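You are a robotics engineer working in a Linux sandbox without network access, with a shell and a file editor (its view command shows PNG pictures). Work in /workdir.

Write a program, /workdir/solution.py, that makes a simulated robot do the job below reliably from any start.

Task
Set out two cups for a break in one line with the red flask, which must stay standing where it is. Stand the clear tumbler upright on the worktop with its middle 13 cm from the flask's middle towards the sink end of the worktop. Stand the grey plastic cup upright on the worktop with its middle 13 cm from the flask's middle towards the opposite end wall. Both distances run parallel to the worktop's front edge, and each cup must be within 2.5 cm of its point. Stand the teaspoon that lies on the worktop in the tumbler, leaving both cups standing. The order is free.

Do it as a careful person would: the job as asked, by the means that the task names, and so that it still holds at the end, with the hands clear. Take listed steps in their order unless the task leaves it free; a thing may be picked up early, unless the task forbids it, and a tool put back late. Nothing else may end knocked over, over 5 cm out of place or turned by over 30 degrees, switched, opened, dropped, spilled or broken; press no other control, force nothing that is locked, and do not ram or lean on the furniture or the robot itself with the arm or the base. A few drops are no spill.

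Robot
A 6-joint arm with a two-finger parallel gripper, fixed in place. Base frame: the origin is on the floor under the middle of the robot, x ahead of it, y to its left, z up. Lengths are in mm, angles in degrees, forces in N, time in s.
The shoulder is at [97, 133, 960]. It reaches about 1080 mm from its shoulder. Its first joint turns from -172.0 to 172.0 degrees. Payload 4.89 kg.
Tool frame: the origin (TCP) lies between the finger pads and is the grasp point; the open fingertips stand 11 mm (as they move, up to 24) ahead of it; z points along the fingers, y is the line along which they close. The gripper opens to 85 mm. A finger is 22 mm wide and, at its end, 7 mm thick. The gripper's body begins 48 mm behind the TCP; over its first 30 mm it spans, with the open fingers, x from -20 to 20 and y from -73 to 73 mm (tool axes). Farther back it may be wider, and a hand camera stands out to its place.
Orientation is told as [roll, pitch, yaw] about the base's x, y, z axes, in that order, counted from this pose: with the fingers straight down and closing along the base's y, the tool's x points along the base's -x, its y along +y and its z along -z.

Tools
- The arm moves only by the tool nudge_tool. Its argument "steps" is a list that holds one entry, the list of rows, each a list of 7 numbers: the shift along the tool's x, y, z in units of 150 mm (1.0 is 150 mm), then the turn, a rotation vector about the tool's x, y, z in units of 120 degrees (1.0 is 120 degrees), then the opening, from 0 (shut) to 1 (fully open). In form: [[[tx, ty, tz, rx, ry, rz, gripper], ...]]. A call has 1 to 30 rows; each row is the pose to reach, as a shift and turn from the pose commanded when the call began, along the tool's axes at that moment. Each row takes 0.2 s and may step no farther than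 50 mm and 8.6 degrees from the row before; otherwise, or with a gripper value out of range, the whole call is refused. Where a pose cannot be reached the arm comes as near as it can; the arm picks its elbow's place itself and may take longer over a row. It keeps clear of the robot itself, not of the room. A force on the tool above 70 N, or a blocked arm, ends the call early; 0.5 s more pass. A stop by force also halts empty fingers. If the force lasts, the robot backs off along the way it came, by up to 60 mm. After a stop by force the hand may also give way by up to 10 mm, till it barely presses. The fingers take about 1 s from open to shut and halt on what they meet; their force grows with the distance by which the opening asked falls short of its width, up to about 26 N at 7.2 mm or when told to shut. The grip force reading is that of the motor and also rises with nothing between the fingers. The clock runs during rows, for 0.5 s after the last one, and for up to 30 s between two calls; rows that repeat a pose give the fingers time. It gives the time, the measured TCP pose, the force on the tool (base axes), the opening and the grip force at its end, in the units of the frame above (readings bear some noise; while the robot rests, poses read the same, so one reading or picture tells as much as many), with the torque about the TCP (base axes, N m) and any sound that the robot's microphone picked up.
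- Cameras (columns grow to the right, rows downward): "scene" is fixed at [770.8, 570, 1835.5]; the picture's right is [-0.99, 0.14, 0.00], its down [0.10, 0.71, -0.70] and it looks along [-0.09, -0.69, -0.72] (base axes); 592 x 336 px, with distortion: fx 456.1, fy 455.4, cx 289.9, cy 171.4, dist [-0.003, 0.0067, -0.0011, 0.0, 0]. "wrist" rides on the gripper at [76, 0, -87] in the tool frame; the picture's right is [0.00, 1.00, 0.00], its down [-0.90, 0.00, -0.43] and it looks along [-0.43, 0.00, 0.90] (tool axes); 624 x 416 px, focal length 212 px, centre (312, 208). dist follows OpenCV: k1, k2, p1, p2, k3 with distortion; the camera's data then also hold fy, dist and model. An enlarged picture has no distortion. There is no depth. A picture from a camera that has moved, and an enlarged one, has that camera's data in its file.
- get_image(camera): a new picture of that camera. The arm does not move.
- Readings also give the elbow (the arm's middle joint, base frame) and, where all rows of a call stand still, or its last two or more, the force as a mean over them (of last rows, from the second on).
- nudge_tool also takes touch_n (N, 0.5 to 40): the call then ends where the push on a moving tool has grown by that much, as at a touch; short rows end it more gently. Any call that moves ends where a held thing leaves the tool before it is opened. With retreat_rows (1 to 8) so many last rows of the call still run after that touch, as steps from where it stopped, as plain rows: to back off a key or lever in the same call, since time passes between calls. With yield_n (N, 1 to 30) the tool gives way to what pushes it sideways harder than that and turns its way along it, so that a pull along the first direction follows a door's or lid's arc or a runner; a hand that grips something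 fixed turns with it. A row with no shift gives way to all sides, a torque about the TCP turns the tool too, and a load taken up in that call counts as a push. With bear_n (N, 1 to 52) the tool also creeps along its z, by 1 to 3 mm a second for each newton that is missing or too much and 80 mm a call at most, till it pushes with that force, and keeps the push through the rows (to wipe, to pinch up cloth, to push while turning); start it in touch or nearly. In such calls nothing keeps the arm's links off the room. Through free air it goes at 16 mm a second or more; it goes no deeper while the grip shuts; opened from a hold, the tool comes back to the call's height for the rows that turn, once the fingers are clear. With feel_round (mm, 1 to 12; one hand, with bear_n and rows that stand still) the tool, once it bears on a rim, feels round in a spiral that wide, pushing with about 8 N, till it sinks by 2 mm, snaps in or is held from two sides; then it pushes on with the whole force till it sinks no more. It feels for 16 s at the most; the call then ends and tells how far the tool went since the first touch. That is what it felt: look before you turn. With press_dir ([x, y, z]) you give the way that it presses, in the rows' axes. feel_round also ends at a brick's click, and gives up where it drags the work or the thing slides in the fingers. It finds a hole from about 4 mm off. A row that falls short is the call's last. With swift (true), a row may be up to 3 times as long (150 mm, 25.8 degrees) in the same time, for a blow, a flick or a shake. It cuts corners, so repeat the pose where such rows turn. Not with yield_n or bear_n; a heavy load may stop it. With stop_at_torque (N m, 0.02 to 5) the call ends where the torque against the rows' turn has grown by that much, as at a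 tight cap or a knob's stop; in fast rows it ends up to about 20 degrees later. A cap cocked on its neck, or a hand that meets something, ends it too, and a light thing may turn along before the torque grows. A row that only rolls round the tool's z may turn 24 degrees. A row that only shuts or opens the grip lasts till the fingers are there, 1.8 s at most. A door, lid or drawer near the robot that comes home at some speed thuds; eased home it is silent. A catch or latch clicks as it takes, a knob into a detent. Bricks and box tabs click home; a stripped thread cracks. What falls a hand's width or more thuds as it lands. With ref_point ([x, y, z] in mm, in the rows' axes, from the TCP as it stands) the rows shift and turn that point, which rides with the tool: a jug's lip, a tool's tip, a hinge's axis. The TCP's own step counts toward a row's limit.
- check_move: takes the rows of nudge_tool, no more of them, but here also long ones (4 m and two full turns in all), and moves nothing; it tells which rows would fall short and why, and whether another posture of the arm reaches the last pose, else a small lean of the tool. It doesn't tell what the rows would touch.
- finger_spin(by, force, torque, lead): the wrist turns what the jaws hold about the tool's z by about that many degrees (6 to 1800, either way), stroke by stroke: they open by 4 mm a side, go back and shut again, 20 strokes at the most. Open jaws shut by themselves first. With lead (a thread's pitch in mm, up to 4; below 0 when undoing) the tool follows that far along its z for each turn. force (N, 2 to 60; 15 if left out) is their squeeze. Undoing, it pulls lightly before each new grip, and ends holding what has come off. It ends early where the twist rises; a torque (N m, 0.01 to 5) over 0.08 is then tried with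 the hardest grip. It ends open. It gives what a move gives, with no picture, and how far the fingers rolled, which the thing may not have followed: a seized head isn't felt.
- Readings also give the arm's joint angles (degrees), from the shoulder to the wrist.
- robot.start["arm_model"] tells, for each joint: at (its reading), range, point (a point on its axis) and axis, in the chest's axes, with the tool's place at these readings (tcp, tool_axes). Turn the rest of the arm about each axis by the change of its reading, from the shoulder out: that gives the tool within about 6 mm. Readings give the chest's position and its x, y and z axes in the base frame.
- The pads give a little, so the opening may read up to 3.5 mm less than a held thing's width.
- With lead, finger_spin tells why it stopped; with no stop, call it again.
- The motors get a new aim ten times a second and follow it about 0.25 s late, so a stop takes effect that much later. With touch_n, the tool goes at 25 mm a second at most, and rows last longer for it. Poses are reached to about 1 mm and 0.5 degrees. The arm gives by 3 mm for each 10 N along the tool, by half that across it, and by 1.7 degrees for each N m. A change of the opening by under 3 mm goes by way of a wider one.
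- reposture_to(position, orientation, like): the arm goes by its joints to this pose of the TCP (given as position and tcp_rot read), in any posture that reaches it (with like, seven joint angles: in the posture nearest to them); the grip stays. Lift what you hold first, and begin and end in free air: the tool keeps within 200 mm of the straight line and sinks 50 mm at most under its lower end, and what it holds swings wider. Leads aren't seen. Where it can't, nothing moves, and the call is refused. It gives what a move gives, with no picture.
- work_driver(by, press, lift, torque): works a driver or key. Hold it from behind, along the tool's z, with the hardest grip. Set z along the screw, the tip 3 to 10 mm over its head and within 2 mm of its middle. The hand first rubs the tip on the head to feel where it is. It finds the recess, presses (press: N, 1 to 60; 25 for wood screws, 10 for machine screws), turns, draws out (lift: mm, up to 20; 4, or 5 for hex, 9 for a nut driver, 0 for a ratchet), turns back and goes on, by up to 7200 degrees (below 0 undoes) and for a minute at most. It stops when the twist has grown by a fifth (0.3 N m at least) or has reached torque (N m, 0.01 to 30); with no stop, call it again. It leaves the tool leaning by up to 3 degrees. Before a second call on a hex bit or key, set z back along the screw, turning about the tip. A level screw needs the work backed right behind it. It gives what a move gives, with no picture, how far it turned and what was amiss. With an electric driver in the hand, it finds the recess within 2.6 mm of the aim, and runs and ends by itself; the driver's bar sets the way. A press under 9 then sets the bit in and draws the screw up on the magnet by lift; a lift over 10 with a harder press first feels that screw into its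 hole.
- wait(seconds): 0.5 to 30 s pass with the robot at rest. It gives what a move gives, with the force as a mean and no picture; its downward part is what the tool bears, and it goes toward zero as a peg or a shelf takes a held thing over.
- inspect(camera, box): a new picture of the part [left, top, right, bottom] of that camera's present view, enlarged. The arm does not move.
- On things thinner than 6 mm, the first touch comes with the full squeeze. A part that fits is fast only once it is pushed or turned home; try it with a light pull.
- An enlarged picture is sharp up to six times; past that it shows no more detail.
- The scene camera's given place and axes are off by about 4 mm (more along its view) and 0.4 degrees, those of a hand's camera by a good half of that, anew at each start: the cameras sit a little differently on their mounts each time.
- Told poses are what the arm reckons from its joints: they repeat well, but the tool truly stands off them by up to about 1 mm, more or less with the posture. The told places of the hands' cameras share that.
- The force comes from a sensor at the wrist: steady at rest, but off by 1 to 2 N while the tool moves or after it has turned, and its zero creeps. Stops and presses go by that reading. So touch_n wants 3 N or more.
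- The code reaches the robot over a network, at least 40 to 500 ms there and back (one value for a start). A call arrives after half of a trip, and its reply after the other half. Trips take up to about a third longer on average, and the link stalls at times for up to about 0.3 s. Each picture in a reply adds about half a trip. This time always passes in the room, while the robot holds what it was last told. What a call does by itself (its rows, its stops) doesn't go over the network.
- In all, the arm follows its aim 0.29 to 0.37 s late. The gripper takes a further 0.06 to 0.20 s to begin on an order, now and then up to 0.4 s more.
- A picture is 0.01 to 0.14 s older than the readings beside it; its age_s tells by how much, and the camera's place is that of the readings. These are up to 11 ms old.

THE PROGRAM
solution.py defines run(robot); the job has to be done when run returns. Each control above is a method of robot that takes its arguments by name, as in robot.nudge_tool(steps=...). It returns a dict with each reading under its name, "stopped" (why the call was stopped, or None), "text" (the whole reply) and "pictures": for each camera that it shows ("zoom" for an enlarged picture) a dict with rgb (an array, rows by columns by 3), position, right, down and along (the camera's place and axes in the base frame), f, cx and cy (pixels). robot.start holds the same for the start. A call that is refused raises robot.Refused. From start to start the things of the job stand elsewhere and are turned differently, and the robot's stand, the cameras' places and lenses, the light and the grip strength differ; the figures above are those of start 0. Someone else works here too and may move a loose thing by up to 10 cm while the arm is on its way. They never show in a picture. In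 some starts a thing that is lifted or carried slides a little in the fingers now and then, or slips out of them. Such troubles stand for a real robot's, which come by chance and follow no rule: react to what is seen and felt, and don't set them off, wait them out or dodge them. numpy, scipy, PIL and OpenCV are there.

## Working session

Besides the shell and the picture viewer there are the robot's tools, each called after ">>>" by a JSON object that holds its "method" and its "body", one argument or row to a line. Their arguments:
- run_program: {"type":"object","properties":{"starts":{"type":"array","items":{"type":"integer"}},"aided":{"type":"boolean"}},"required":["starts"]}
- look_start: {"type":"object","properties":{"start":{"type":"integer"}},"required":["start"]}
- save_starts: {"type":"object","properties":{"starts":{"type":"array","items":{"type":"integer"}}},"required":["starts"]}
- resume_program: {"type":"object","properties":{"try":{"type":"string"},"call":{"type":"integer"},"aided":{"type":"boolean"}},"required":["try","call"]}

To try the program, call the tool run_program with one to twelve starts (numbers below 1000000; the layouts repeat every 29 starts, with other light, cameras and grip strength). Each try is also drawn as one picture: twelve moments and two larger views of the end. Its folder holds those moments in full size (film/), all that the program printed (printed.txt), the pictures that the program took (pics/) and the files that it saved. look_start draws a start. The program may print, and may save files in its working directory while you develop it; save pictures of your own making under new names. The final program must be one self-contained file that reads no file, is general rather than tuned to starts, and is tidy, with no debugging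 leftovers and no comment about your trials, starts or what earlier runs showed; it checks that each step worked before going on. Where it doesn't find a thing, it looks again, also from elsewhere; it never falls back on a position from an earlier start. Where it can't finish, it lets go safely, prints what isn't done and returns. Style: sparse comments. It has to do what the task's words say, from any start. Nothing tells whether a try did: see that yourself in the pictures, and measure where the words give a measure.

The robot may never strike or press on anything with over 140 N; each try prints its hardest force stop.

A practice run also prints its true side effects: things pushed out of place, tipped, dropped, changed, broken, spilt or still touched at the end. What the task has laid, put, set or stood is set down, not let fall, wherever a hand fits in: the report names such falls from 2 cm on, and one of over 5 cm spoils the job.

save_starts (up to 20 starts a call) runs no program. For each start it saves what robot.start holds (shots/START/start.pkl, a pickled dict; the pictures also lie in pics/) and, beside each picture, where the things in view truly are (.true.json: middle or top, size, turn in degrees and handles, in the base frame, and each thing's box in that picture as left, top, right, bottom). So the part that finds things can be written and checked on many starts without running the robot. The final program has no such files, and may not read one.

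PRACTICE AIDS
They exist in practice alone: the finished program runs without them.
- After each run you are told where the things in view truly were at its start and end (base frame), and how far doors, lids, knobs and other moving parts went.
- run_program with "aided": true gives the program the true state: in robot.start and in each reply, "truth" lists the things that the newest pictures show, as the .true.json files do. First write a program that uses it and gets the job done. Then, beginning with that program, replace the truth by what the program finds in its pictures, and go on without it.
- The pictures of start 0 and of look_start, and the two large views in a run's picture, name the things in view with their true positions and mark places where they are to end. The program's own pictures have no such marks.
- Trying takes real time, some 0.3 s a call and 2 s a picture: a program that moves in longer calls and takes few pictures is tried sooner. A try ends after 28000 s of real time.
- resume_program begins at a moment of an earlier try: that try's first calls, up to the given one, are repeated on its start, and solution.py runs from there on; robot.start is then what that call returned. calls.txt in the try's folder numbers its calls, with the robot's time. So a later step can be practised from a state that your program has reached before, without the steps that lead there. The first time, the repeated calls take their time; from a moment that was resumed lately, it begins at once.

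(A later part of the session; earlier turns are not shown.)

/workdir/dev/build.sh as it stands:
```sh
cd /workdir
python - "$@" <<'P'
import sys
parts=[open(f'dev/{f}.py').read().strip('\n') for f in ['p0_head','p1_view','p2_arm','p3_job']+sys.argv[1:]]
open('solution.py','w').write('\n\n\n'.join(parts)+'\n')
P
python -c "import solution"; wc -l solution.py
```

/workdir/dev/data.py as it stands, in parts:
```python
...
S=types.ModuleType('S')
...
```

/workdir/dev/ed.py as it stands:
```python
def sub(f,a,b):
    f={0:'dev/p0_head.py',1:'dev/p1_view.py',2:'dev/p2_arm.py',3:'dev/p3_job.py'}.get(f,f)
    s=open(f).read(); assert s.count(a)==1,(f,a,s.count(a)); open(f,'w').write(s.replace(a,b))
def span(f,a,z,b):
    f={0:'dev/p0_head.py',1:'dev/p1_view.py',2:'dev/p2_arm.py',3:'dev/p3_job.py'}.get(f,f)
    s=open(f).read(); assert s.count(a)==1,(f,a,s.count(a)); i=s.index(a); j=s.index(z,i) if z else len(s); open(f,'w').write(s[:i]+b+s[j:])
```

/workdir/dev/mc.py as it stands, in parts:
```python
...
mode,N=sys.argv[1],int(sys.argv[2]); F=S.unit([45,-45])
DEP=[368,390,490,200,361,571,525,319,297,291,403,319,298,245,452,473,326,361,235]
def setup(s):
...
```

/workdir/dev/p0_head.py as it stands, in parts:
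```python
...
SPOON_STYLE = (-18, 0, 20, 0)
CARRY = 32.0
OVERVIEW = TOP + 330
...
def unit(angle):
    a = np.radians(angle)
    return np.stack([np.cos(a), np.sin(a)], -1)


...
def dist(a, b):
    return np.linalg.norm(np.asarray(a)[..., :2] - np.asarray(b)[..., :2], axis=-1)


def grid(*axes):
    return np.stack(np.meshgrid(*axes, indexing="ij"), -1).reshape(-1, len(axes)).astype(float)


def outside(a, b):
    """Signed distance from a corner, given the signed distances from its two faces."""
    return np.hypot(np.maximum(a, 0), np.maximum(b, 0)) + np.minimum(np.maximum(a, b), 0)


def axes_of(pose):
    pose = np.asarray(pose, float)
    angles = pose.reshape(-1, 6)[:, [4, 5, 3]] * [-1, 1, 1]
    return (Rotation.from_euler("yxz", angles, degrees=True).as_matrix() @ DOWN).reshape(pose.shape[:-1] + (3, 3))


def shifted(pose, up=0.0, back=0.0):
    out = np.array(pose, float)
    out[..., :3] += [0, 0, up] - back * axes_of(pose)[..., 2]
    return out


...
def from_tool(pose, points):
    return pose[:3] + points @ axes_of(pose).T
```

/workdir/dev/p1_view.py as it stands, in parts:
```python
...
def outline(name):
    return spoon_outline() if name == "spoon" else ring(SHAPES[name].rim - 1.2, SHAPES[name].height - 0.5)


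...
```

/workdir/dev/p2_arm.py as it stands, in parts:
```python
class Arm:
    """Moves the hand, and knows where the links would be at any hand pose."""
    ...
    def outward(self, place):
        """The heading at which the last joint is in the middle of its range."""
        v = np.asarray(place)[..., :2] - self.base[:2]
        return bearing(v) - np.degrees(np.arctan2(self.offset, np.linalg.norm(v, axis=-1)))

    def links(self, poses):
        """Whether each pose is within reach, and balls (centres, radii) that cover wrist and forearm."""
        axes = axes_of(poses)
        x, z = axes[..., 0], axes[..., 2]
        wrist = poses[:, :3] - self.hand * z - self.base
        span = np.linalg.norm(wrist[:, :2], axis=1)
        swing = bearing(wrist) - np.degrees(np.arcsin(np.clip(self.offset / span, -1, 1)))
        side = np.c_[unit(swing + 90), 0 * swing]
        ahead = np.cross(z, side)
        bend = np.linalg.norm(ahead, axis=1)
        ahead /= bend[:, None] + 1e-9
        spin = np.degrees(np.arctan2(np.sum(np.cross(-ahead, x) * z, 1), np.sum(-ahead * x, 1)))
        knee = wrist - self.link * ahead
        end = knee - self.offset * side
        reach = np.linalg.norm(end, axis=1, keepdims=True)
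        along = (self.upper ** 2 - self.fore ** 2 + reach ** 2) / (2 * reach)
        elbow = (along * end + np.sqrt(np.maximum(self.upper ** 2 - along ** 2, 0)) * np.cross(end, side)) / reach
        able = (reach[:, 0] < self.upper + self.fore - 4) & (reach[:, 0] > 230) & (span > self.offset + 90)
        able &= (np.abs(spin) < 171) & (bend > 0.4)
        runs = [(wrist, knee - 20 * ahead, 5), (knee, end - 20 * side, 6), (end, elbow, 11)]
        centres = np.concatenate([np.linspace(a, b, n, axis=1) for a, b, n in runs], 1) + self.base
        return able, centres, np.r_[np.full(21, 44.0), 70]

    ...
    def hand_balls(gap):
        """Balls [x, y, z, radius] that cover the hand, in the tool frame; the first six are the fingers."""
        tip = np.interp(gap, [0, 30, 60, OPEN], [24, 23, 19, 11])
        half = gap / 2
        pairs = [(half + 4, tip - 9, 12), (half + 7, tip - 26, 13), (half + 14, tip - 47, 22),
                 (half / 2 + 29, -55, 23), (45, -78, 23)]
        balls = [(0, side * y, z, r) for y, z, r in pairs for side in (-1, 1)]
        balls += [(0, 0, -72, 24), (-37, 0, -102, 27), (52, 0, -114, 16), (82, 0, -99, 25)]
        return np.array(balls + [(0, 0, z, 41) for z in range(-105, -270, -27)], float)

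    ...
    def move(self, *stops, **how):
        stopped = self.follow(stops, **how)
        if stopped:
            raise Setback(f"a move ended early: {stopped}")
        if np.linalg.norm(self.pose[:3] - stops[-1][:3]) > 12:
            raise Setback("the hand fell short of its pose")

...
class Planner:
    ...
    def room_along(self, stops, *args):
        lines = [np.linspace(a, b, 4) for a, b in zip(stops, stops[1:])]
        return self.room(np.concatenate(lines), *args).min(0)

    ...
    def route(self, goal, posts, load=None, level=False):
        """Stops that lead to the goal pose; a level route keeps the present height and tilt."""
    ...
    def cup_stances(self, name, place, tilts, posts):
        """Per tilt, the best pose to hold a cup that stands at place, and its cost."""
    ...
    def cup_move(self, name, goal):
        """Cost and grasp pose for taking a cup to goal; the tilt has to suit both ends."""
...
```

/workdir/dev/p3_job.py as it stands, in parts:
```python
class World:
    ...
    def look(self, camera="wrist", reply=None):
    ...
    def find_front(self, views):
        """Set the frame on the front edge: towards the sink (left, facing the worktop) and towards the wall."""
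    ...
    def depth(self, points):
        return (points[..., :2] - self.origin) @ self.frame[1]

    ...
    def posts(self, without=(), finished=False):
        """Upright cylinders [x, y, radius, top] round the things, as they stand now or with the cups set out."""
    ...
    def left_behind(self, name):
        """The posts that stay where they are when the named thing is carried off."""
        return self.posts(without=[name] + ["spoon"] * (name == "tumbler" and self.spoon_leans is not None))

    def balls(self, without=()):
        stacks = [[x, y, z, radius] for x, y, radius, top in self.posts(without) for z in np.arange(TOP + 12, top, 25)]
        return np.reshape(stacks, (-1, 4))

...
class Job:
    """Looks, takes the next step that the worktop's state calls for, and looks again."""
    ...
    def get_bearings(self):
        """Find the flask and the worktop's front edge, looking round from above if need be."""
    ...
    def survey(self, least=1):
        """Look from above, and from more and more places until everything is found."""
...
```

```bash
cd /workdir && export OMP_NUM_THREADS=1 OPENBLAS_NUM_THREADS=1; cat > dev/rt.py <<'E'
from data import *
S.CARRY=18.
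st=pickle.load(open('shots/0/start.pkl','rb'))
class Rb: start=st; Refused=KeyboardInterrupt
j=S.Job(Rb); w,pl,a=j.world,j.plan,j.arm; F=S.unit([45,-45])
w.places=dict(flask=np.array([784.,-418]),tumbler=np.array([877.,-329]),cup=np.array([643.,-313]),spoon=np.array([806.,-230,-6]))
w.frame=F; w.origin=w.places['flask']-368*F[1]; w.rack=np.array([386.,-661])
def near(pose,gap):
    h=a.hand_balls(gap); h[:,:3]=S.from_tool(pose,h[:,:3]); _,c,r=a.links(pose[None]); b=np.r_[h,np.c_[c[0],r]]
    d=S.outside(S.dist(b,w.places['flask'])-38,b[:,2]-1115)-b[:,3]; n=len(h)
    return d[:n].min(),d[:n].argmin(),d[n:].min(),d[n:].argmin()
c,g=pl.cup_move('tumbler',np.array([871.,-48])); print(c,g,near(g,85))
load=np.c_[S.grid([0],[0],[0,-35,-65])@S.axes_of(g),[42]*3]
end=pl.cup_stances('tumbler',np.array([871.,-48]),[g[4]],w.left_behind('tumbler'))[0][0]
a.gap=65;a.width=77
for i in range(12):
    a.pose=S.shifted(g,up=18); stops=pl.route(S.shifted(end,up=18),w.left_behind('tumbler'),load,level=True)
    P=np.concatenate([np.linspace(x,y,60) for x,y in zip([a.pose]+stops,stops)]); N=np.array([near(p,77) for p in P])
    print([s.round().astype(int).tolist()[:4] for s in stops],N[N[:,0].argmin(),:2],N[N[:,2].argmin(),2:],P[N[:,2].argmin(),:2])
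E
python dev/rt.py
```

```text
9.973921891241083 [ 876.65 -329.    926.97   -0.59   10.      0.  ] (np.float64(27.172712375958895), np.int64(13), np.float64(31.069059202889107), np.int64(8))
[[953, -245, 945, -11], [871, -48, 945, -13]] [27.17 13.  ] [22.51 10.  ] [ 933.65 -266.17]
[[970, -185, 945, -7], [871, -48, 945, -13]] [27.17 13.  ] [30.21 10.  ] [ 919.42 -262.99]
[[951, -241, 945, -11], [962, -129, 945, -12], [871, -48, 945, -13]] [27.17 13.  ] [24.27 10.  ] [ 930.83 -264.89]
[[961, -197, 945, -13], [871, -48, 945, -13]] [27.17 13.  ] [30.99 10.  ] [ 916.64 -266.39]
[[897, -323, 945, -13], [992, -70, 945, -13], [871, -48, 945, -13]] [27.17 13.  ] [28.91 10.  ] [ 908.17 -292.58]
[[961, -225, 945, -10], [871, -48, 945, -13]] [27.17 13.  ] [25.11 10.  ] [ 929.26 -263.88]
[[954, -238, 945, -2], [871, -48, 945, -13]] [27.17 13.  ] [23.21 10.  ] [ 934.03 -261.03]Traceback (most recent call last):
  File "/workdir/dev/rt.py", line 17, in <module>
    a.pose=S.shifted(g,up=18); stops=pl.route(S.shifted(end,up=18),w.left_behind('tumbler'),load,level=True)
                                     ~~~~~~~~^^^^^^^^^^^^^^^^^^^^^^^^^^^^^^^^^^^^^^^^^^^^^^^^^^^^^^^^^^^^^^^
  File "S", line 597, in route
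S.Setback: no clear route
```

```bash
cd /workdir && export OMP_NUM_THREADS=1 OPENBLAS_NUM_THREADS=1; python - <<'E'
s=open('dev/rt.py').read().replace('shots/0/','shots/145/')
s=s[:s.index("c,g=pl.cup_move")]+'''
def burn(): pl.random.uniform(0,1,(160,6)); pl.random.normal(size=(160,2)); pl.random.uniform(10,200,(160,1)); pl.random.uniform(0,1,160)
if __name__=='__main__':
  burn();burn(); ends=[np.array([871.,-48]),np.array([877.,-329])]; print(a.base)
  for i in range(9):
    burn(); w.places['tumbler']=ends[i%2]; to=ends[1-i%2]
    c,g=pl.cup_move('tumbler',to)
    load=np.c_[S.grid([0],[0],[0,-35,-65])@S.axes_of(g),[42]*3]
    end=pl.cup_stances('tumbler',to,[g[4]],w.left_behind('tumbler'))[0][0]
    a.gap=65;a.width=77;a.pose=S.shifted(g,up=18)
    try: stops=pl.route(S.shifted(end,up=18),w.left_behind('tumbler'),load,level=True)
    except S.Setback: stops=pl.route(S.shifted(end,up=18),w.left_behind('tumbler'),load); print('not level')
    P=np.concatenate([np.linspace(x,y,60) for x,y in zip([a.pose]+stops,stops)]); N=np.array([near(p,77) for p in P])
    rows=sum(int(np.linalg.norm((y-x)[:3])/25)+3 for x,y in zip([a.pose]+stops,stops))+1
    print(i,round(rows*.2+.7,1),[s.round().astype(int).tolist()[:5] for s in stops],N[N[:,0].argmin(),:2],N[N[:,2].argmin(),2:],P[N[:,2].argmin(),:2])
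'''
open('dev/rt.py','w').write(s)
E
python dev/rt.py
```

```text
[ 59.8   0.1 959.9]
0 5.9 [[974, -54, 945, -3, 10], [917, -325, 945, -13, 10], [877, -329, 945, -1, 10]] [27.16 13.  ] [16.72 11.  ] [ 917.15 -325.18]
1 5.5 [[930, -298, 945, -12, 10], [984, -87, 945, -2, 10], [871, -48, 945, -13, 10]] [27.16 13.  ] [14.98 10.  ] [ 930.47 -298.34]
2 5.1 [[944, -157, 945, -13, 10], [962, -246, 945, -10, 10], [877, -329, 945, -1, 10]] [27.16 13.  ] [19.38 10.  ] [ 940.31 -266.91]
3 5.1 [[956, -231, 945, -11, 10], [926, -111, 945, -8, 10], [871, -48, 945, -13, 10]] [27.16 13.  ] [25.27 10.  ] [ 929.07 -264.14]
4 4.7 [[960, -232, 945, -10, 10], [877, -329, 945, -1, 10]] [27.16 13.  ] [23.42 10.  ] [ 932.01 -265.03]
5 4.9 [[950, -241, 945, -7, 10], [945, -174, 945, -13, 10], [871, -48, 945, -13, 10]] [27.16 13.  ] [24.12 10.  ] [ 931.08 -263.7 ]
6 4.5 [[964, -210, 945, -11, 10], [877, -329, 945, -1, 10]] [27.16 13.  ] [27.58 10.  ] [ 923.89 -264.35]
7 4.5 [[966, -211, 945, -9, 10], [871, -48, 945, -13, 10]] [27.16 13.  ] [26.43 10.  ] [ 926.78 -263.08]
not level
8 4.9 [[933, -218, 1034, -5, 10], [877, -329, 945, -1, 10]] [27.16 13.  ] [41.04  8.  ] [ 876.65 -329.  ]
```

```bash
cd /workdir && python - <<'E'
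import pickle
st=pickle.load(open('shots/145/start.pkl','rb'))
open('dev/graze.py','w').write('''
def run(robot):
    robot.start.setdefault('arm_model',%r)
    a=Arm(robot); a.gap=65; flask=np.array([784.,-418])
    def near(pose,gap):
        h=a.hand_balls(gap); h[:,:3]=from_tool(pose,h[:,:3]); _,c,r=a.links(pose[None]); b=np.r_[h,np.c_[c[0],r]]
        d=outside(dist(b,flask)-38,b[:,2]-1115)-b[:,3]; n=len(h)
        return '%%.0f #%%d link %%.0f #%%d elbow %%s'%%(d[:n].min(),d[:n].argmin(),d[n:].min(),d[n:].argmin(),c[0,-1].round())
    print([t for t in robot.get_image(camera='scene')['truth'] if 'flask' in t['name']])
    note=a.note; last={}
    def spy(r): note(r); last.update(r)
    a.note=spy; p=a.pose.copy()
    for i in range(14):
        p[0]+=7; p[1]+=2; a.move(p.copy(),speed=3)
        f=[t for t in last['truth'] if t['name']=='vacuum flask'][0]
        print(a.pose.round(),near(a.pose,77),last['elbow'],f['centre'],f['tilt'])
        if f['tilt']>1: break
'''%st['arm_model'])
E
bash dev/build.sh graze
```

```text
1166 solution.py
```

>>> {"method": "resume_program", "body": {
  "try": "026_start145",
  "call": 66,
  "aided": true
}}

```text
start 145: the program ran to its end; ended at 164 s after 8 calls; force stops 0; side effects: glass is still touched; vacuum flask/cap is still touched; picture: runs/028_start145/film.png
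truly, at the start (base frame, mm): tumbler middle [871.0, -48.0, 896.0], turned -137.0 degrees; right worktop top [472.0, -713.0, 850.0], turned -135.0 degrees; plastic cup middle [643.0, -313.0, 900.0], turned -8.0 degrees; teaspoon middle [806.0, -230.0, 857.0], turned -6.0 degrees; vacuum flask middle [784.0, -418.0, 976.0], turned -135.0 degrees; dish rack middle [386.0, -661.0, 913.0], turned -135.0 degrees
truly, at the end (base frame, mm): tumbler middle [928.0, -317.0, 916.0], turned -129.0 degrees; right worktop top [472.0, -713.0, 850.0], turned -135.0 degrees; plastic cup middle [643.0, -313.0, 900.0], turned -8.0 degrees; teaspoon middle [806.0, -230.0, 857.0], turned -6.0 degrees; glass top [928.0, -317.0, 882.0], turned -129.0 degrees; vacuum flask middle [788.0, -418.0, 977.0], turned -135.0 degrees; flask cup middle [792.0, -418.0, 1083.0], turned -135.0 degrees
[{'name': 'vacuum flask', 'centre': [784.0, -418.0, 976.0], 'size': [76.0, 76.0, 253.0], 'yaw': -135.0, 'tilt': 0, 'foot_top_z': [850.0, 1103.0]}, {'name': 'flask cup', 'centre': [784.0, -418.0, 1082.0], 'size': [74.0, 72.0, 66.0], 'yaw': -135.0, 'tilt': 0, 'foot_top_z': [1049.0, 1115.0]}]
[ 886. -329.  944.   -1.   10.    0.] 28 #13 link 34 #9 elbow [ 358. -184. 1200.] [362.1, -178.0, 1200.9] [784.0, -418.0, 976.0] 0
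[ 893. -327.  946.   -1.   10.   -0.] 31 #13 link 31 #9 elbow [ 363. -185. 1193.] [367.0, -179.1, 1194.1] [784.0, -418.0, 976.0] 0
[ 900. -325.  945.   -1.   10.    0.] 33 #13 link 26 #9 elbow [ 369. -186. 1184.] [372.9, -180.0, 1185.0] [784.0, -418.0, 976.0] 0
[ 907. -323.  945.   -1.   10.    0.] 37 #13 link 23 #9 elbow [ 375. -187. 1175.] [378.0, -181.1, 1176.1] [784.0, -418.0, 976.0] 0
[ 915. -321.  945.   -1.   10.    0.] 41 #13 link 19 #11 elbow [ 382. -188. 1164.] [384.9, -182.0, 1165.0] [784.0, -418.0, 976.0] 0
[ 921. -319.  946.   -1.   10.   -0.] 45 #13 link 17 #11 elbow [ 388. -189. 1154.] [391.0, -182.9, 1155.0] [784.0, -418.0, 977.0] 0
[ 928. -317.  946.   -1.   10.   -0.] 49 #13 link 15 #11 elbow [ 394. -190. 1141.] [397.9, -183.9, 1141.0] [788.0, -418.0, 977.0] 2
```

```bash
cd /workdir && cat > dev/outline.py <<'E'
import pickle
def run(robot):
    job=Job(robot); w,a,pl=job.world,job.arm,job.plan
    w.find_front(job.get_bearings()+job.survey(least=1))
    note=a.note; last={}
    def spy(r): note(r); last.update(r)
    a.note=spy
    last.update(robot.get_image(camera='wrist'))
    def cap(): return np.array([t for t in last['truth'] if t['name']=='flask cup'][0]['centre'])
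    rng=np.random.default_rng(int(cap()[0])); hb=a.hand_balls(85); n=len(hb)
    def geo(P):
        able,c,r=a.links(P); h=P[:,None,:3]+hb[:,:3]@axes_of(P).transpose(0,2,1)
        c=np.concatenate([h,c],1); r=np.r_[hb[:,3],r]
        return c,r,outside(dist(c,w.places['flask'])-38,c[...,2]-1115)-r
    out=[]
    order=[n+k for k in (10,11,9,7,5,4,2,0,12,14,16,18)]*3+[13,13,11,11,8,9,6,7,14,15,16,17,18,19,20]
    for want in order:
        w.places['flask']=cap()[:2]; f=w.places['flask']; N=20000
        P=np.c_[f+rng.uniform(-420,420,(N,2)),rng.uniform(900,1150,N),rng.uniform(-110,110,N),rng.uniform(-10,70,N),np.zeros(N)]
        P[:,3]+=a.outward(P[:,:2]); c,r,d=geo(P)
        keep=(np.abs(d[:,want]-36)<5)&(d.min(1)>30)&(c[:,want,2]<1115+r[want]); P,c=P[keep],c[keep]
        if not len(P): continue
        u=f-c[:,want,:2]; u/=np.linalg.norm(u,axis=1,keepdims=True); U=np.c_[u,np.zeros((len(u),4))]
        others=w.posts(without=['flask']); d2=geo(P+25*U)[2]
        keep=(pl.room_along([P,P+70*U],85,others)>25)&(d2[:,want]<d2.min(1)+1)
        fat=w.posts(); fat[0,2:]+=22
        for p,u in list(zip(P[keep],U[keep]))[:4]:
            try: stops=pl.route(p,fat)
            except Setback: continue
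            a.move(*stops); c0=cap(); start=p.copy()
            if dist(c0,f)>3: print('moved on the way'); 
            if c0[2]<1070: break
            for i in range(25):
                p=p+3*u; a.move(p,speed=3); m=dist(cap(),c0)
                if m>=2: break
            q=(a.pose-1.25*m*u)[None]; c,r,d=geo(q); k=d[0].argmin()
            out.append(dict(pose=q[0],flask=c0[:2],k=k-n,d=d[0,k],m=m,dz=c[0,k,2]-1115,joints=last['joint angles']))
            a.move(start,speed=3); break
        if cap()[2]<1070: break
    pickle.dump(dict(out=out,start={k:v for k,v in robot.start.items() if k!='pictures'}),open('probe.pkl','wb'))
    print(' '.join(f"{'L%d'%o['k'] if o['k']>=0 else 'H%d'%(o['k']+n)}:{o['d']:.0f}(dz{o['dz']:.0f})"+'?'*(o['m']<2) for o in sorted(out,key=lambda o:o['k'])))
E
sed -i "s/'?'\*(o\['m'\]<2)/'?'*int(o['m']<2)/" dev/outline.py; bash dev/build.sh outline
```

```text
1191 solution.py
```

>>> {"method": "run_program", "body": {
  "starts": [134,140,128],
  "aided": true
}}

```text
start 134: the program ran to its end; ended at 1042 s after 491 calls; force stops 0; side effects: none; picture: runs/029_start134/film.png
truly, at the start (base frame, mm): tumbler middle [787.0, -235.0, 896.0], turned 74.0 degrees; right worktop top [366.0, -748.0, 850.0], turned -135.0 degrees; plastic cup middle [414.0, -388.0, 900.0], turned -79.0 degrees; teaspoon middle [571.0, -153.0, 857.0], turned 172.0 degrees; glass top [787.0, -235.0, 862.0], turned 74.0 degrees; vacuum flask middle [572.0, -380.0, 976.0], turned -135.0 degrees; dish rack middle [243.0, -733.0, 913.0], turned -135.0 degrees; flask cup middle [572.0, -380.0, 1082.0], turned -135.0 degrees
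truly, at the end (base frame, mm): tumbler middle [787.0, -235.0, 896.0], turned 74.0 degrees; right worktop top [366.0, -748.0, 850.0], turned -135.0 degrees; plastic cup middle [414.0, -388.0, 900.0], turned -79.0 degrees; teaspoon middle [634.0, -168.0, 857.0], turned 173.0 degrees; glass top [787.0, -235.0, 862.0], turned 74.0 degrees; vacuum flask middle [572.0, -380.0, 976.0], turned -135.0 degrees; flask cup middle [572.0, -380.0, 1082.0], turned -135.0 degrees
H5:0(dz-105) H6:-3(dz6) H8:2(dz-85) H9:3(dz-66) H11:-3(dz-96) H11:-6(dz-23) H13:-8(dz-45) H13:-10(dz12) H17:-6(dz4) H20:-4(dz-6) L0:-4(dz-59) L0:-9(dz17) L0:-7(dz-0) L2:-7(dz-40) L2:-9(dz-6) L4:-4(dz-11) L4:-8(dz8) L4:-7(dz12) L4:-7(dz35) L5:-8(dz12) L8:20(dz7) L9:21(dz18) L10:-10(dz-51) L10:20(dz-65) L10:19(dz-4) L10:17(dz17) L11:21(dz-99) L13:10(dz28) L14:4(dz30)

start 140: the program crashed; ended at 421 s after 205 calls; force stops 0; side effects: none; picture: runs/029_start140/film.png
truly, at the start (base frame, mm): tumbler middle [828.0, -139.0, 896.0], turned 50.0 degrees; right worktop top [437.0, -748.0, 850.0], turned -135.0 degrees; plastic cup middle [424.0, -345.0, 900.0], turned -100.0 degrees; teaspoon middle [591.0, -184.0, 857.0], turned -141.0 degrees; vacuum flask middle [645.0, -332.0, 976.0], turned -135.0 degrees
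truly, at the end (base frame, mm): tumbler middle [828.0, -139.0, 896.0], turned 50.0 degrees; right worktop top [437.0, -748.0, 850.0], turned -135.0 degrees; plastic cup middle [424.0, -345.0, 900.0], turned -100.0 degrees; teaspoon middle [591.0, -184.0, 857.0], turned -141.0 degrees; vacuum flask middle [645.0, -332.0, 976.0], turned -135.0 degrees; tap lever middle [1428.0, 56.0, 944.0], turned to -0.0 degrees (shut 0.0, open 24.0)
truly, parts that move: tap lever turns from 0 (shut) to 24 (open) degrees: -0 at the start, -0 to -0 on the way, -0 at the end
Traceback (most recent call last):
  File "solution.py", line 1180, in run
    a.move(*stops); c0=cap(); start=p.copy()
                       ~~~^^
  File "solution.py", line 1159, in cap
    def cap(): return np.array([t for t in last['truth'] if t['name']=='flask cup'][0]['centre'])
                               ~~~~~~~~~~~~~~~~~~~~~~~~~~~~~~~~~~~~~~~~~~~~~~~~~~~~^^^
IndexError: list index out of range

start 128: the program crashed; ended at 16 s after 7 calls; force stops 0; side effects: none; picture: runs/029_start128/film.png
truly, at the start (base frame, mm): tumbler middle [673.0, -224.0, 896.0], turned -158.0 degrees; right worktop top [402.0, -783.0, 850.0], turned -135.0 degrees; plastic cup middle [466.0, -398.0, 900.0], turned -54.0 degrees; teaspoon middle [588.0, -416.0, 857.0], turned -130.0 degrees; glass top [673.0, -224.0, 862.0], turned -158.0 degrees; vacuum flask middle [668.0, -440.0, 976.0], turned -135.0 degrees; flask cup middle [668.0, -440.0, 1082.0], turned -135.0 degrees
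truly, at the end (base frame, mm): tumbler middle [673.0, -224.0, 896.0], turned -158.0 degrees; right worktop top [402.0, -783.0, 850.0], turned -135.0 degrees; plastic cup middle [466.0, -398.0, 900.0], turned -54.0 degrees; glass top [673.0, -224.0, 862.0], turned -158.0 degrees; vacuum flask middle [668.0, -440.0, 976.0], turned -135.0 degrees; tap lever middle [1392.0, 21.0, 944.0], turned to -0.0 degrees (shut 0.0, open 24.0)
truly, parts that move: tap lever turns from 0 (shut) to 24 (open) degrees: -0 at the start, -0 to -0 on the way, -0 at the end
Traceback (most recent call last):
  File "solution.py", line 1180, in run
    a.move(*stops); c0=cap(); start=p.copy()
                       ~~~^^
  File "solution.py", line 1159, in cap
    def cap(): return np.array([t for t in last['truth'] if t['name']=='flask cup'][0]['centre'])
                               ~~~~~~~~~~~~~~~~~~~~~~~~~~~~~~~~~~~~~~~~~~~~~~~~~~~~^^^
IndexError: list index out of range
```

```bash
cd /workdir && python - <<'E'
s=open('dev/outline.py').read()
s=s.replace("""    def cap(): return np.array([t for t in last['truth'] if t['name']=='flask cup'][0]['centre'])
""","""    def cap():
        for cam in ('scene','wrist',None):
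            for t in last['truth']:
                if t['name']=='flask cup': return np.array(t['centre'])
            if cam: last.update(robot.get_image(camera=cam))
        raise LookupError
    w.places['flask']=cap()[:2]
""")
s=s.replace("order=[n+k for k in (10,11,9,7,5,4,2,0,12,14,16,18)]*3+[13,13,11,11,8,9,6,7,14,15,16,17,18,19,20]","order=[n+k for k in (10,11,9,7,6,5,12,13,14,15,16,17,18,19)]*3+[8,9,8,9,14,15,16,18,19]")
s=s.replace("w.places['flask']=cap()[:2]; f=","f=")
s=s.replace("            a.move(*stops); c0=cap(); start=p.copy()\n","""            a.move(*stops); start=p.copy()
            try: c0=cap()
            except LookupError: continue
            w.places['flask']=c0[:2]
""")
s=s.replace("""a.move(p,speed=3); m=dist(cap(),c0)
""","""a.move(p,speed=3)
                try: m=dist(cap(),c0)
                except LookupError: m=0; break
""")
s=s.replace("        if cap()[2]<1070: break\n","")
s=s.replace("rng.uniform(-420,420,(N,2)),rng.uniform(900,1150,N)","rng.uniform(-520,520,(N,2)),rng.uniform(900,1150,N)").replace("N=20000","N=30000")
open('dev/outline.py','w').write(s)
E
bash dev/build.sh outline
```

```text
1201 solution.py
```

>>> {"method": "run_program", "body": {
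  "starts": [134,140,119,124],
  "aided": true
}}

```text
start 134: the program crashed; ended at 498 s after 239 calls; force stops 0; side effects: none; picture: runs/030_start134/film.png
truly, at the start (base frame, mm): tumbler middle [787.0, -235.0, 896.0], turned 74.0 degrees; right worktop top [366.0, -748.0, 850.0], turned -135.0 degrees; plastic cup middle [414.0, -388.0, 900.0], turned -79.0 degrees; teaspoon middle [571.0, -153.0, 857.0], turned 172.0 degrees; glass top [787.0, -235.0, 862.0], turned 74.0 degrees; vacuum flask middle [572.0, -380.0, 976.0], turned -135.0 degrees; dish rack middle [243.0, -733.0, 913.0], turned -135.0 degrees; flask cup middle [572.0, -380.0, 1082.0], turned -135.0 degrees
truly, at the end (base frame, mm): tumbler middle [787.0, -235.0, 896.0], turned 74.0 degrees; teaspoon middle [571.0, -153.0, 857.0], turned 172.0 degrees; glass top [787.0, -235.0, 862.0], turned 74.0 degrees; vacuum flask middle [572.0, -380.0, 976.0], turned -135.0 degrees; flask cup middle [572.0, -380.0, 1082.0], turned -135.0 degrees
truly, parts that move: tap spout turns from 0 (shut) to 100 (open) degrees: 0 at the start, 0 to 0 on the way, 0 at the end; tap lever turns from 0 (shut) to 24 (open) degrees: -0 at the start, -0 to -0 on the way, -0 at the end
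Traceback (most recent call last):
  File "solution.py", line 1186, in run
    a.move(*stops); start=p.copy()
    ~~~~~~^^^^^^^^
  File "solution.py", line 517, in move
    raise Setback("the hand fell short of its pose")
<run_path>.Setback: the hand fell short of its pose

start 140: the program crashed; ended at 396 s after 194 calls; force stops 0; side effects: none; picture: runs/030_start140/film.png
truly, at the start (base frame, mm): tumbler middle [828.0, -139.0, 896.0], turned 50.0 degrees; right worktop top [437.0, -748.0, 850.0], turned -135.0 degrees; plastic cup middle [424.0, -345.0, 900.0], turned -100.0 degrees; teaspoon middle [591.0, -184.0, 857.0], turned -141.0 degrees; vacuum flask middle [645.0, -332.0, 976.0], turned -135.0 degrees
truly, at the end (base frame, mm): tumbler middle [828.0, -139.0, 896.0], turned 50.0 degrees; right worktop top [437.0, -748.0, 850.0], turned -135.0 degrees; plastic cup middle [424.0, -345.0, 900.0], turned -100.0 degrees; teaspoon middle [591.0, -184.0, 857.0], turned -141.0 degrees; glass top [828.0, -139.0, 862.0], turned 50.0 degrees; vacuum flask middle [645.0, -332.0, 976.0], turned -134.0 degrees; flask cup middle [645.0, -332.0, 1082.0], turned -134.0 degrees
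Traceback (most recent call last):
  File "solution.py", line 1186, in run
    a.move(*stops); start=p.copy()
    ~~~~~~^^^^^^^^
  File "solution.py", line 513, in move
    stopped = self.follow(stops, **how)
  File "solution.py", line 501, in follow
    reply = self.robot.nudge_tool(steps=[rows.tolist()], **({"touch_n": touch} if touch else {}))
Refused: row 1 steps farther than a row can; nothing moved

start 119: the program ran to its end; ended at 951 s after 457 calls; force stops 0; side effects: none; picture: runs/030_start119/film.png
truly, at the start (base frame, mm): tumbler middle [729.0, -230.0, 896.0], turned 66.0 degrees; right worktop top [402.0, -783.0, 850.0], turned -135.0 degrees; plastic cup middle [215.0, -520.0, 900.0], turned -122.0 degrees; teaspoon middle [613.0, -153.0, 857.0], turned 82.0 degrees; glass top [729.0, -230.0, 862.0], turned 66.0 degrees; vacuum flask middle [535.0, -430.0, 976.0], turned -135.0 degrees; flask cup middle [535.0, -430.0, 1082.0], turned -135.0 degrees
truly, at the end (base frame, mm): tumbler middle [729.0, -230.0, 896.0], turned 66.0 degrees; right worktop top [402.0, -783.0, 850.0], turned -135.0 degrees; plastic cup middle [215.0, -520.0, 900.0], turned -122.0 degrees; teaspoon middle [613.0, -153.0, 857.0], turned 82.0 degrees; vacuum flask middle [532.0, -432.0, 976.0], turned -135.0 degrees; flask cup middle [532.0, -432.0, 1082.0], turned -135.0 degrees
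truly, parts that move: tap lever turns from 0 (shut) to 24 (open) degrees: -0 at the start, -0 to -0 on the way, -0 at the end
H8:3(dz-147) H8:-1(dz-22) H9:3(dz-48) H9:3(dz-42) H16:-5(dz-1) H17:-6(dz21) L3:-6(dz-20) L4:-5(dz38)? L7:7(dz27) L7:-8(dz23) L8:21(dz-121) L9:21(dz-20) L9:21(dz-144) L10:-12(dz-5) L10:-8(dz25) L10:16(dz19) L10:0(dz37) L10:13(dz34) L11:22(dz3) L13:13(dz37) L13:10(dz30) L13:17(dz-8) L13:17(dz-43) L14:5(dz-46) L15:-15(dz-10) L15:-14(dz-28)

start 124: the program crashed; ended at 472 s after 214 calls; force stops 0; side effects: none; picture: runs/030_start124/film.png
truly, at the start (base frame, mm): tumbler middle [876.0, -264.0, 896.0], turned -76.0 degrees; right worktop top [437.0, -748.0, 850.0], turned -135.0 degrees; plastic cup middle [388.0, -490.0, 900.0], turned -55.0 degrees; teaspoon middle [601.0, -269.0, 857.0], turned 86.0 degrees; glass top [876.0, -264.0, 862.0], turned -76.0 degrees; vacuum flask middle [559.0, -546.0, 976.0], turned -135.0 degrees; flask cup middle [559.0, -546.0, 1082.0], turned -135.0 degrees; dish rack middle [238.0, -809.0, 913.0], turned -135.0 degrees
truly, at the end (base frame, mm): tumbler middle [876.0, -264.0, 896.0], turned -76.0 degrees; right worktop top [437.0, -748.0, 850.0], turned -135.0 degrees; plastic cup middle [388.0, -490.0, 900.0], turned -55.0 degrees; teaspoon middle [601.0, -269.0, 857.0], turned 86.0 degrees; vacuum flask middle [559.0, -546.0, 976.0], turned -135.0 degrees; flask cup middle [559.0, -546.0, 1082.0], turned -135.0 degrees; dish rack middle [238.0, -809.0, 913.0], turned -135.0 degrees
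Traceback (most recent call last):
  File "solution.py", line 1186, in run
    a.move(*stops); start=p.copy()
    ~~~~~~^^^^^^^^
  File "solution.py", line 517, in move
    raise Setback("the hand fell short of its pose")
<run_path>.Setback: the hand fell short of its pose
```

```bash
cd /workdir && bash dev/build.sh; export OMP_NUM_THREADS=1 OPENBLAS_NUM_THREADS=1; cat > dev/fitarm.py <<'E'
from data import *
from scipy.optimize import least_squares
D=[]
for f in glob.glob('runs/*/probe.pkl'):
    p=pickle.load(open(f,'rb'))
    class R: start=p['start']
    a=S.Arm(R)
    for o in p['out']:
        if o['m']<2: continue
        D.append(dict(o,a=a))
class R: start=pickle.load(open('shots/145/start.pkl','rb'))
D.append(dict(pose=np.array([920,-319,946,-1,10,0.]),flask=np.array([784.,-418]),k=11,d=17,a=S.Arm(R),dz=52))
def clear(o,c,r): return (S.outside(S.dist(c,o['flask'])-37,c[:,2]-1115)-r)
if __name__=='__main__':
  L=[o for o in D if o['k']>=5]
  for o in sorted(L,key=lambda o:o['k']):
    c=o['a'].links(o['pose'][None])[1][0]; o['knee'],o['end'],o['elbow']=c[5],c[11],c[21]; o['c']=c
    o['side']=(c[5]-c[11])/np.linalg.norm(c[5]-c[11]); o['fw']=(c[11]-c[21])/np.linalg.norm(c[11]-c[21]); up=np.cross(o['fw'],o['side'])
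    b=c[o['k']]; u=b[:2]-o['flask']; q=np.r_[o['flask']+37*u/np.linalg.norm(u),min(b[2],1115)]-o['end']
    print(o['k'],round(o['d']),'contact fw/side/up',np.array([q@o['fw'],q@o['side'],q@up]).round())
  def res(x,kind):
    out=[]
    for o in L:
        e,s,fw=o['end'],o['side'],o['fw']
        parts=[clear(o,np.linspace(o['knee'],e,20),38).min(),clear(o,np.linspace(e,o['elbow'],60)+x[4]*s,x[5]).min()]
        if kind=='along': parts.append(clear(o,np.linspace(e+x[1]*fw,e+x[2]*fw,20)+x[3]*s,x[0]).min())
        else: parts.append(clear(o,np.linspace(e+x[1]*s,e+x[2]*s,20)+x[3]*fw,x[0]).min())
        out.append(min(parts))
    return np.array(out)
  for kind in ('along','across'):
    r=min((least_squares(res,np.array([55,0,-40,10,0,35.])+np.random.normal(size=6)*8,args=(kind,)) for _ in range(15)),key=lambda r:r.cost)
    print(kind,r.x.round(1),r.fun.round())
E
python dev/fitarm.py
```

```text
1148 solution.py
5 -8 contact fw/side/up [ 17. 167.  -4.]
7 7 contact fw/side/up [51. 66. -4.]
7 -8 contact fw/side/up [36. 75. -7.]
8 21 contact fw/side/up [44. 33. 48.]
8 20 contact fw/side/up [58. 35. 28.]
9 21 contact fw/side/up [54.  8. 39.]
9 21 contact fw/side/up [42. 15. 51.]
9 21 contact fw/side/up [64. 13. 18.]
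10 -12 contact fw/side/up [  9. -51.   5.]
10 -8 contact fw/side/up [ 19. -45. -19.]
10 16 contact fw/side/up [-36. -60. -29.]
10 0 contact fw/side/up [ 28. -41. -28.]
10 13 contact fw/side/up [-28. -49. -41.]
10 -10 contact fw/side/up [ 12. -51.   8.]
10 20 contact fw/side/up [ 48. -14.  43.]
10 19 contact fw/side/up [ 53. -16.  35.]
10 17 contact fw/side/up [ 60. -19.  16.]
11 22 contact fw/side/up [58. -1. 33.]
11 21 contact fw/side/up [46.  1. 47.]
11 17 contact fw/side/up [ 29.   0. -55.]
13 13 contact fw/side/up [-82. -43. -38.]
13 10 contact fw/side/up [-90. -43. -32.]
13 17 contact fw/side/up [-77. -62.   0.]
13 17 contact fw/side/up [-80. -62.  -1.]
13 10 contact fw/side/up [-89. -45. -31.]
14 5 contact fw/side/up [-117.  -50.    0.]
14 4 contact fw/side/up [-113.  -38.  -30.]
15 -15 contact fw/side/up [-153.  -30.    0.]
15 -14 contact fw/side/up [-151.  -31.    1.]
along [ 65.8  -0.8 -71.7   9.3 -40.2 -10.2] [-4.  2.  1. -0. -2.  0. -5.  1. -1.  2.  6. -3.  1. -3. -1.  6.  2. -0. -3.  1.  1. -1. -2.  1. -1.  1.  1.  1. -3.]
across [ 48.3 -23.5  -6.1 -37.6  18.8  64.6] [  0.   4.   0.   4.   4. -16.   4.   2.  -5.  -5.  -1.   5.   1.  -8.  -2.   1.   4. -16.   2.   4.   2.  -1.   0.   4.   5.   4.   2.   0.  -1.]
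```

>>> {"method": "save_starts", "body": {
  "starts": [19,20,21,22,23,24,25,26,27,28]
}}

```text
shots/19: start.pkl, pics/000_scene.true.json, pics/000_wrist.true.json
shots/20: start.pkl, pics/000_scene.true.json, pics/000_wrist.true.json
shots/21: start.pkl, pics/000_scene.true.json, pics/000_wrist.true.json
shots/22: start.pkl, pics/000_scene.true.json, pics/000_wrist.true.json
shots/23: start.pkl, pics/000_scene.true.json, pics/000_wrist.true.json
shots/24: start.pkl, pics/000_scene.true.json, pics/000_wrist.true.json
shots/25: start.pkl, pics/000_scene.true.json, pics/000_wrist.true.json
shots/26: start.pkl, pics/000_scene.true.json, pics/000_wrist.true.json
shots/27: start.pkl, pics/000_scene.true.json, pics/000_wrist.true.json
shots/28: start.pkl, pics/000_scene.true.json, pics/000_wrist.true.json
```

```bash
cd /workdir && export OMP_NUM_THREADS=1 OPENBLAS_NUM_THREADS=1; PYTHONPATH=dev python - <<'E'
from ed import *
sub(0,"CARRY = 32.0","CARRY = 18.0")
sub(2,"""        runs = [(wrist, knee - 20 * ahead, 5), (knee, end - 20 * side, 6), (end, elbow, 11)]""","""        runs = [(wrist, knee - 20 * ahead, 5), (knee, end + 45 * side, 4), (end + 6 * side, elbow + 6 * side, 11)]""")
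sub(2,"np.r_[np.full(21, 44.0), 70]","np.r_[np.full(9, 42.0), 67, 67, 67, 50, 42, 42, 42, 50, 67, 70, 75]")
sub(2,"(45, -78, 23)","(45, -78, 26)")
E
python - <<'E'
import sys; sys.path.insert(0,'dev')
from fitarm import *
r=[]
for o in D:
    a=o['a']; a.pose=o['pose']; a.width=85; b=a.balls(); r.append((o['k'],round(float((S.outside(S.dist(b,o['flask'])-38,b[:,2]-1115)-b[:,3]).min()))))
print([(int(k),d) for k,d in sorted(r)])
E
sed -n 30,80p dev/mc.py; nproc
```

```text
[(-16, 0), (-15, -3), (-13, -4), (-13, -1), (-13, 0), (-12, 0), (-12, 0), (-12, 0), (-10, -6), (-10, -3), (-8, -10), (-8, -8), (-5, -5), (-4, -6), (-4, -6), (-1, -4), (0, -7), (0, -5), (0, -2), (2, -7), (2, -5), (3, -4), (4, -6), (4, -5), (4, -5), (4, -2), (5, -6), (7, -6), (7, -2), (8, -1), (8, -1), (9, -2), (9, -2), (9, -1), (10, -10), (10, -10), (10, -9), (10, -7), (10, -5), (10, -3), (10, -3), (10, -2), (10, -1), (11, -5), (11, -2), (11, -1), (13, -8), (13, -8), (13, -6), (13, 0), (13, 0), (14, -9), (14, -6), (15, -11), (15, -9)]
    rel={n:[*(F@(p[:2]-w.places['flask'])).round().astype(int).tolist(),*S.wrap(p[2:]-45).round().tolist()] for n,p in w.places.items() if n!='flask' and(mode!='drop' or n=='spoon')}
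    def mv(*st,**k): a.pose=np.array(st[-1])
    a.move=mv; seq=[]
    def grip(g): a.gap=a.width=g
    try:
        for k in range(9):
            grip(85); j.go(pl.viewpoint(np.mean([p[:2] for p in w.places.values()],0)))
            step=j.next_step()
            if step is None: break
            if isinstance(step,S.partial) and step.func==j.move_cup:
                n,goal=step.args; c,g=pl.cup_move(n,goal); seq.append(f"{n[0]}{'P' if S.dist(goal,w.goal(n))>1 else ''}{c:.0f}/{g[4]:.0f}")
                j.go(pl.hover(pl.over_cup(g),0)); mv(S.shifted(g,up=32)); grip(75)
                j.hold=S.Hold(n,g,np.c_[S.grid([0],[0],[0,-35,-65])@S.axes_of(g),[42]*3]); p=pl.cup_stances(n,goal,[g[4]],w.posts([n]))[0][0]
                j.carry(S.shifted(p,up=32)); w.places[n]=goal; mv(pl.over_cup(p))
            elif step.__name__=='drag_spoon':
                c,g,d=pl.spoon_drag(); seq.append(f'drag{c:.0f}'); grip(0); j.go(pl.over_spoon(g)); w.places['spoon']=w.places['spoon']+[*d,0]; g[:2]+=d; mv(pl.over_spoon(g))
            else:
                sp=w.places['spoon']; r=pl.spoon_shift() if step==j.shift_spoon else pl.spoon_pick(sp,w.posts(['spoon'])); seq.append(f'{step.__name__[:5]}{r[0]:.0f}{r[1].astype(int).tolist()}')
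                g=pl.spoon_grasps(sp,r[1][None])[0]; grip(26); j.go(pl.over_spoon(g)); grip(8)
                j.hold=S.Hold('spoon',g,np.c_[(S.lying(sp,S.SPOON_BALLS[:,:3])-g[:3])@S.axes_of(g)*[1,0,1],S.SPOON_BALLS[:,3]])
                if step==j.shift_spoon: j.carry(pl.over_spoon(pl.spoon_grasps(r[2],r[1][None])[0])); w.places['spoon']=r[2]
                else:
                    c,p=pl.spoon_stance(pl.grip_of(r[1])); seq.append(f'{c:.0f}/{p[4]:.0f}')
                    if np.isinf(c): raise S.Setback('stance')
                    j.carry(S.shifted(p,up=105)); del w.places['spoon']; w.spoon_leans=p[3]+180; mv(pl.clear_of_spoon(p))
        res=';'.join(j.undone())[:30]
    except S.Setback as e: res=str(e)
    C[res]+=1
    if res or mode=='plain' or len(sys.argv)>3 or len(seq)>5: print(i,rel if mode!='plain' else '',' '.join(seq).replace(', ',','),'|',res,round(time.time()-t))
print(C)
1
```

```bash
cd /workdir && export OMP_NUM_THREADS=1 OPENBLAS_NUM_THREADS=1; python - <<'E'
import numpy as np
F=np.array([1,-1])/2**.5
W={19:((472,-713),(851,-339)),20:((437,-748),(878,-345)),21:((402,-783),(833,-486)),22:(None,(682,-528)),23:((402,-783),(815,-544)),24:((437,-748),(645,-332)),25:((437,-748),(844,-325)),26:((437,-748),(866,-352)),27:((402,-783),(802,-470)),28:((437,-677),(956,-334)),
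2:((508,-748),(803,-637)),3:((402,-783),(535,-430)),5:((472,-713),(859,-634)),6:((366,-536),(750,-384))}
print({k:(None if w is None else round(float((np.array(f)-w)@F)+357)) for k,(w,f) in W.items()})
import sys; sys.path.insert(0,'dev')
from data import *
st=pickle.load(open('shots/22/start.pkl','rb'))
class Rb: start=st
j=S.Job(Rb); w=j.world; w.places['flask']=np.array([682.,-528]); print(w.find_front([w.look(c,st) for c in('scene','wrist')]),w.depth(w.places['flask']))
E
```

```text
{19: 361, 20: 384, 21: 452, 22: None, 23: 480, 24: 210, 25: 346, 26: 380, 27: 419, 28: 481, 2: 487, 3: 201, 5: 575, 6: 521}
True 474.4933333333333
```

```bash
cd /workdir && export OMP_NUM_THREADS=1 OPENBLAS_NUM_THREADS=1; python - <<'E'
s=open('dev/mc.py').read()
s=s.replace("326,361,235]","326,361,235,361,384,452,475,480,210,346,380,419,481]").replace("s=i%19","s=i%29").replace("up=32","up=S.CARRY")
s=s.replace("    def mv(*st,**k): a.pose=np.array(st[-1])\n","""    least=[99]
    def mv(*st,**k):
        P=np.concatenate([np.linspace(x,y,60) for x,y in zip([a.pose,*st],st)]); hb=a.hand_balls(a.width); _,c,r=a.links(P)
        c=np.concatenate([P[:,None,:3]+hb[:,:3]@S.axes_of(P).transpose(0,2,1),c],1)
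        least[0]=min(least[0],(S.outside(S.dist(c,w.places['flask'])-38,c[...,2]-1115)-np.r_[hb[:,3],r]).min())
        if k and j.hold and j.hold.name!='spoon' and np.ptp(P[:,2])>5: seq.append('HIGH%d'%np.ptp(P[:,2]))
        a.pose=np.array(st[-1])
""").replace("'|',res,","'| flask',round(least[0]),res,").replace("len(seq)>5:","len(seq)>5 or least[0]<10 or 'HIGH' in str(seq):")
open('dev/mc.py','w').write(s)
E
time python dev/mc.py plain 29
```

```text
0  c10/0 t12/25 stand1[-18,0,20,0] 9/57 | flask 31  4
1  c9/10 t27/45 stand1[-18,0,20,0] 9/57 | flask 28  4
2  t16/35 c25/30 stand1[-18,0,20,0] 8/57 | flask 24  4
3  c1/0 t8/15 stand1[-18,0,20,0] 8/57 | flask 34  4
4  c6/0 t15/30 stand1[-18,0,20,0] 9/57 | flask 32  4
5  c19/35 t22/50 stand1[-18,0,20,0] 8/57 | flask 34  3
6  c3/0 t13/25 stand1[-18,0,20,0] 9/57 | flask 36  4
7  c4/0 HIGH97 t17/30 stand17[-18,0,12,-6] 14/65 | flask 31  4
8  t6/10 c11/0 stand1[-18,0,20,0] 8/57 | flask 30  4
9  c15/0 t15/30 stand1[-18,0,20,0] 9/57 | flask 26  4
10  c7/0 t12/25 stand1[-18,0,20,0] 9/57 | flask 38  4
11  t10/20 c11/0 stand1[-18,0,20,0] 8/57 | flask 30  4
12  t10/20 c13/0 HIGH100 shift63[-15,-15,-30,-8] stand1[-18,0,20,0] 8/57 | flask 26  5
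13  c10/0 t14/25 stand1[-18,0,20,0] 9/57 | flask 28  4
14  c11/5 t11/20 stand1[-18,0,20,0] 9/57 | flask 33  4
15  c12/15 t18/40 stand1[-18,0,20,0] 9/57 | flask 36  4
16  c6/0 t13/25 stand1[-18,0,20,0] 9/57 | flask 33  4
17  c6/0 t17/35 stand1[-18,0,20,0] 9/57 | flask 33  3
18  t12/20 c13/0 stand1[-18,0,20,0] 8/57 | flask 27  3
19  t16/30 c21/10 stand1[-18,0,20,0] 9/57 | flask 22  3
20  c7/0 t16/30 stand5[-18,0,20,0] 9/57 | flask 31  3
21  c8/5 t12/25 stand6[-18,7,20,0] 9/57 | flask 35  4
22  c6/0 t9/15 stand1[-18,0,20,0] 8/57 | flask 31  4
23  t12/25 c15/15 stand1[-18,0,20,0] 8/57 | flask 29  4
24  c3/0 t13/25 stand2[-18,0,20,0] 9/57 | flask 31  4
25  c7/0 t16/30 stand7[-18,0,12,0] 14/65 | flask 32  4
26  c7/0 t15/30 stand1[-18,0,20,0] 9/57 | flask 33  4
27  c9/0 t12/25 stand1[-18,0,20,0] 9/57 | flask 32  4
28  c9/10 t26/60 stand1[-18,0,20,0] 9/57 | flask 39  4
Counter({'': 29})
real	1m47.141s
user	1m45.582s
sys	0m1.443s
```

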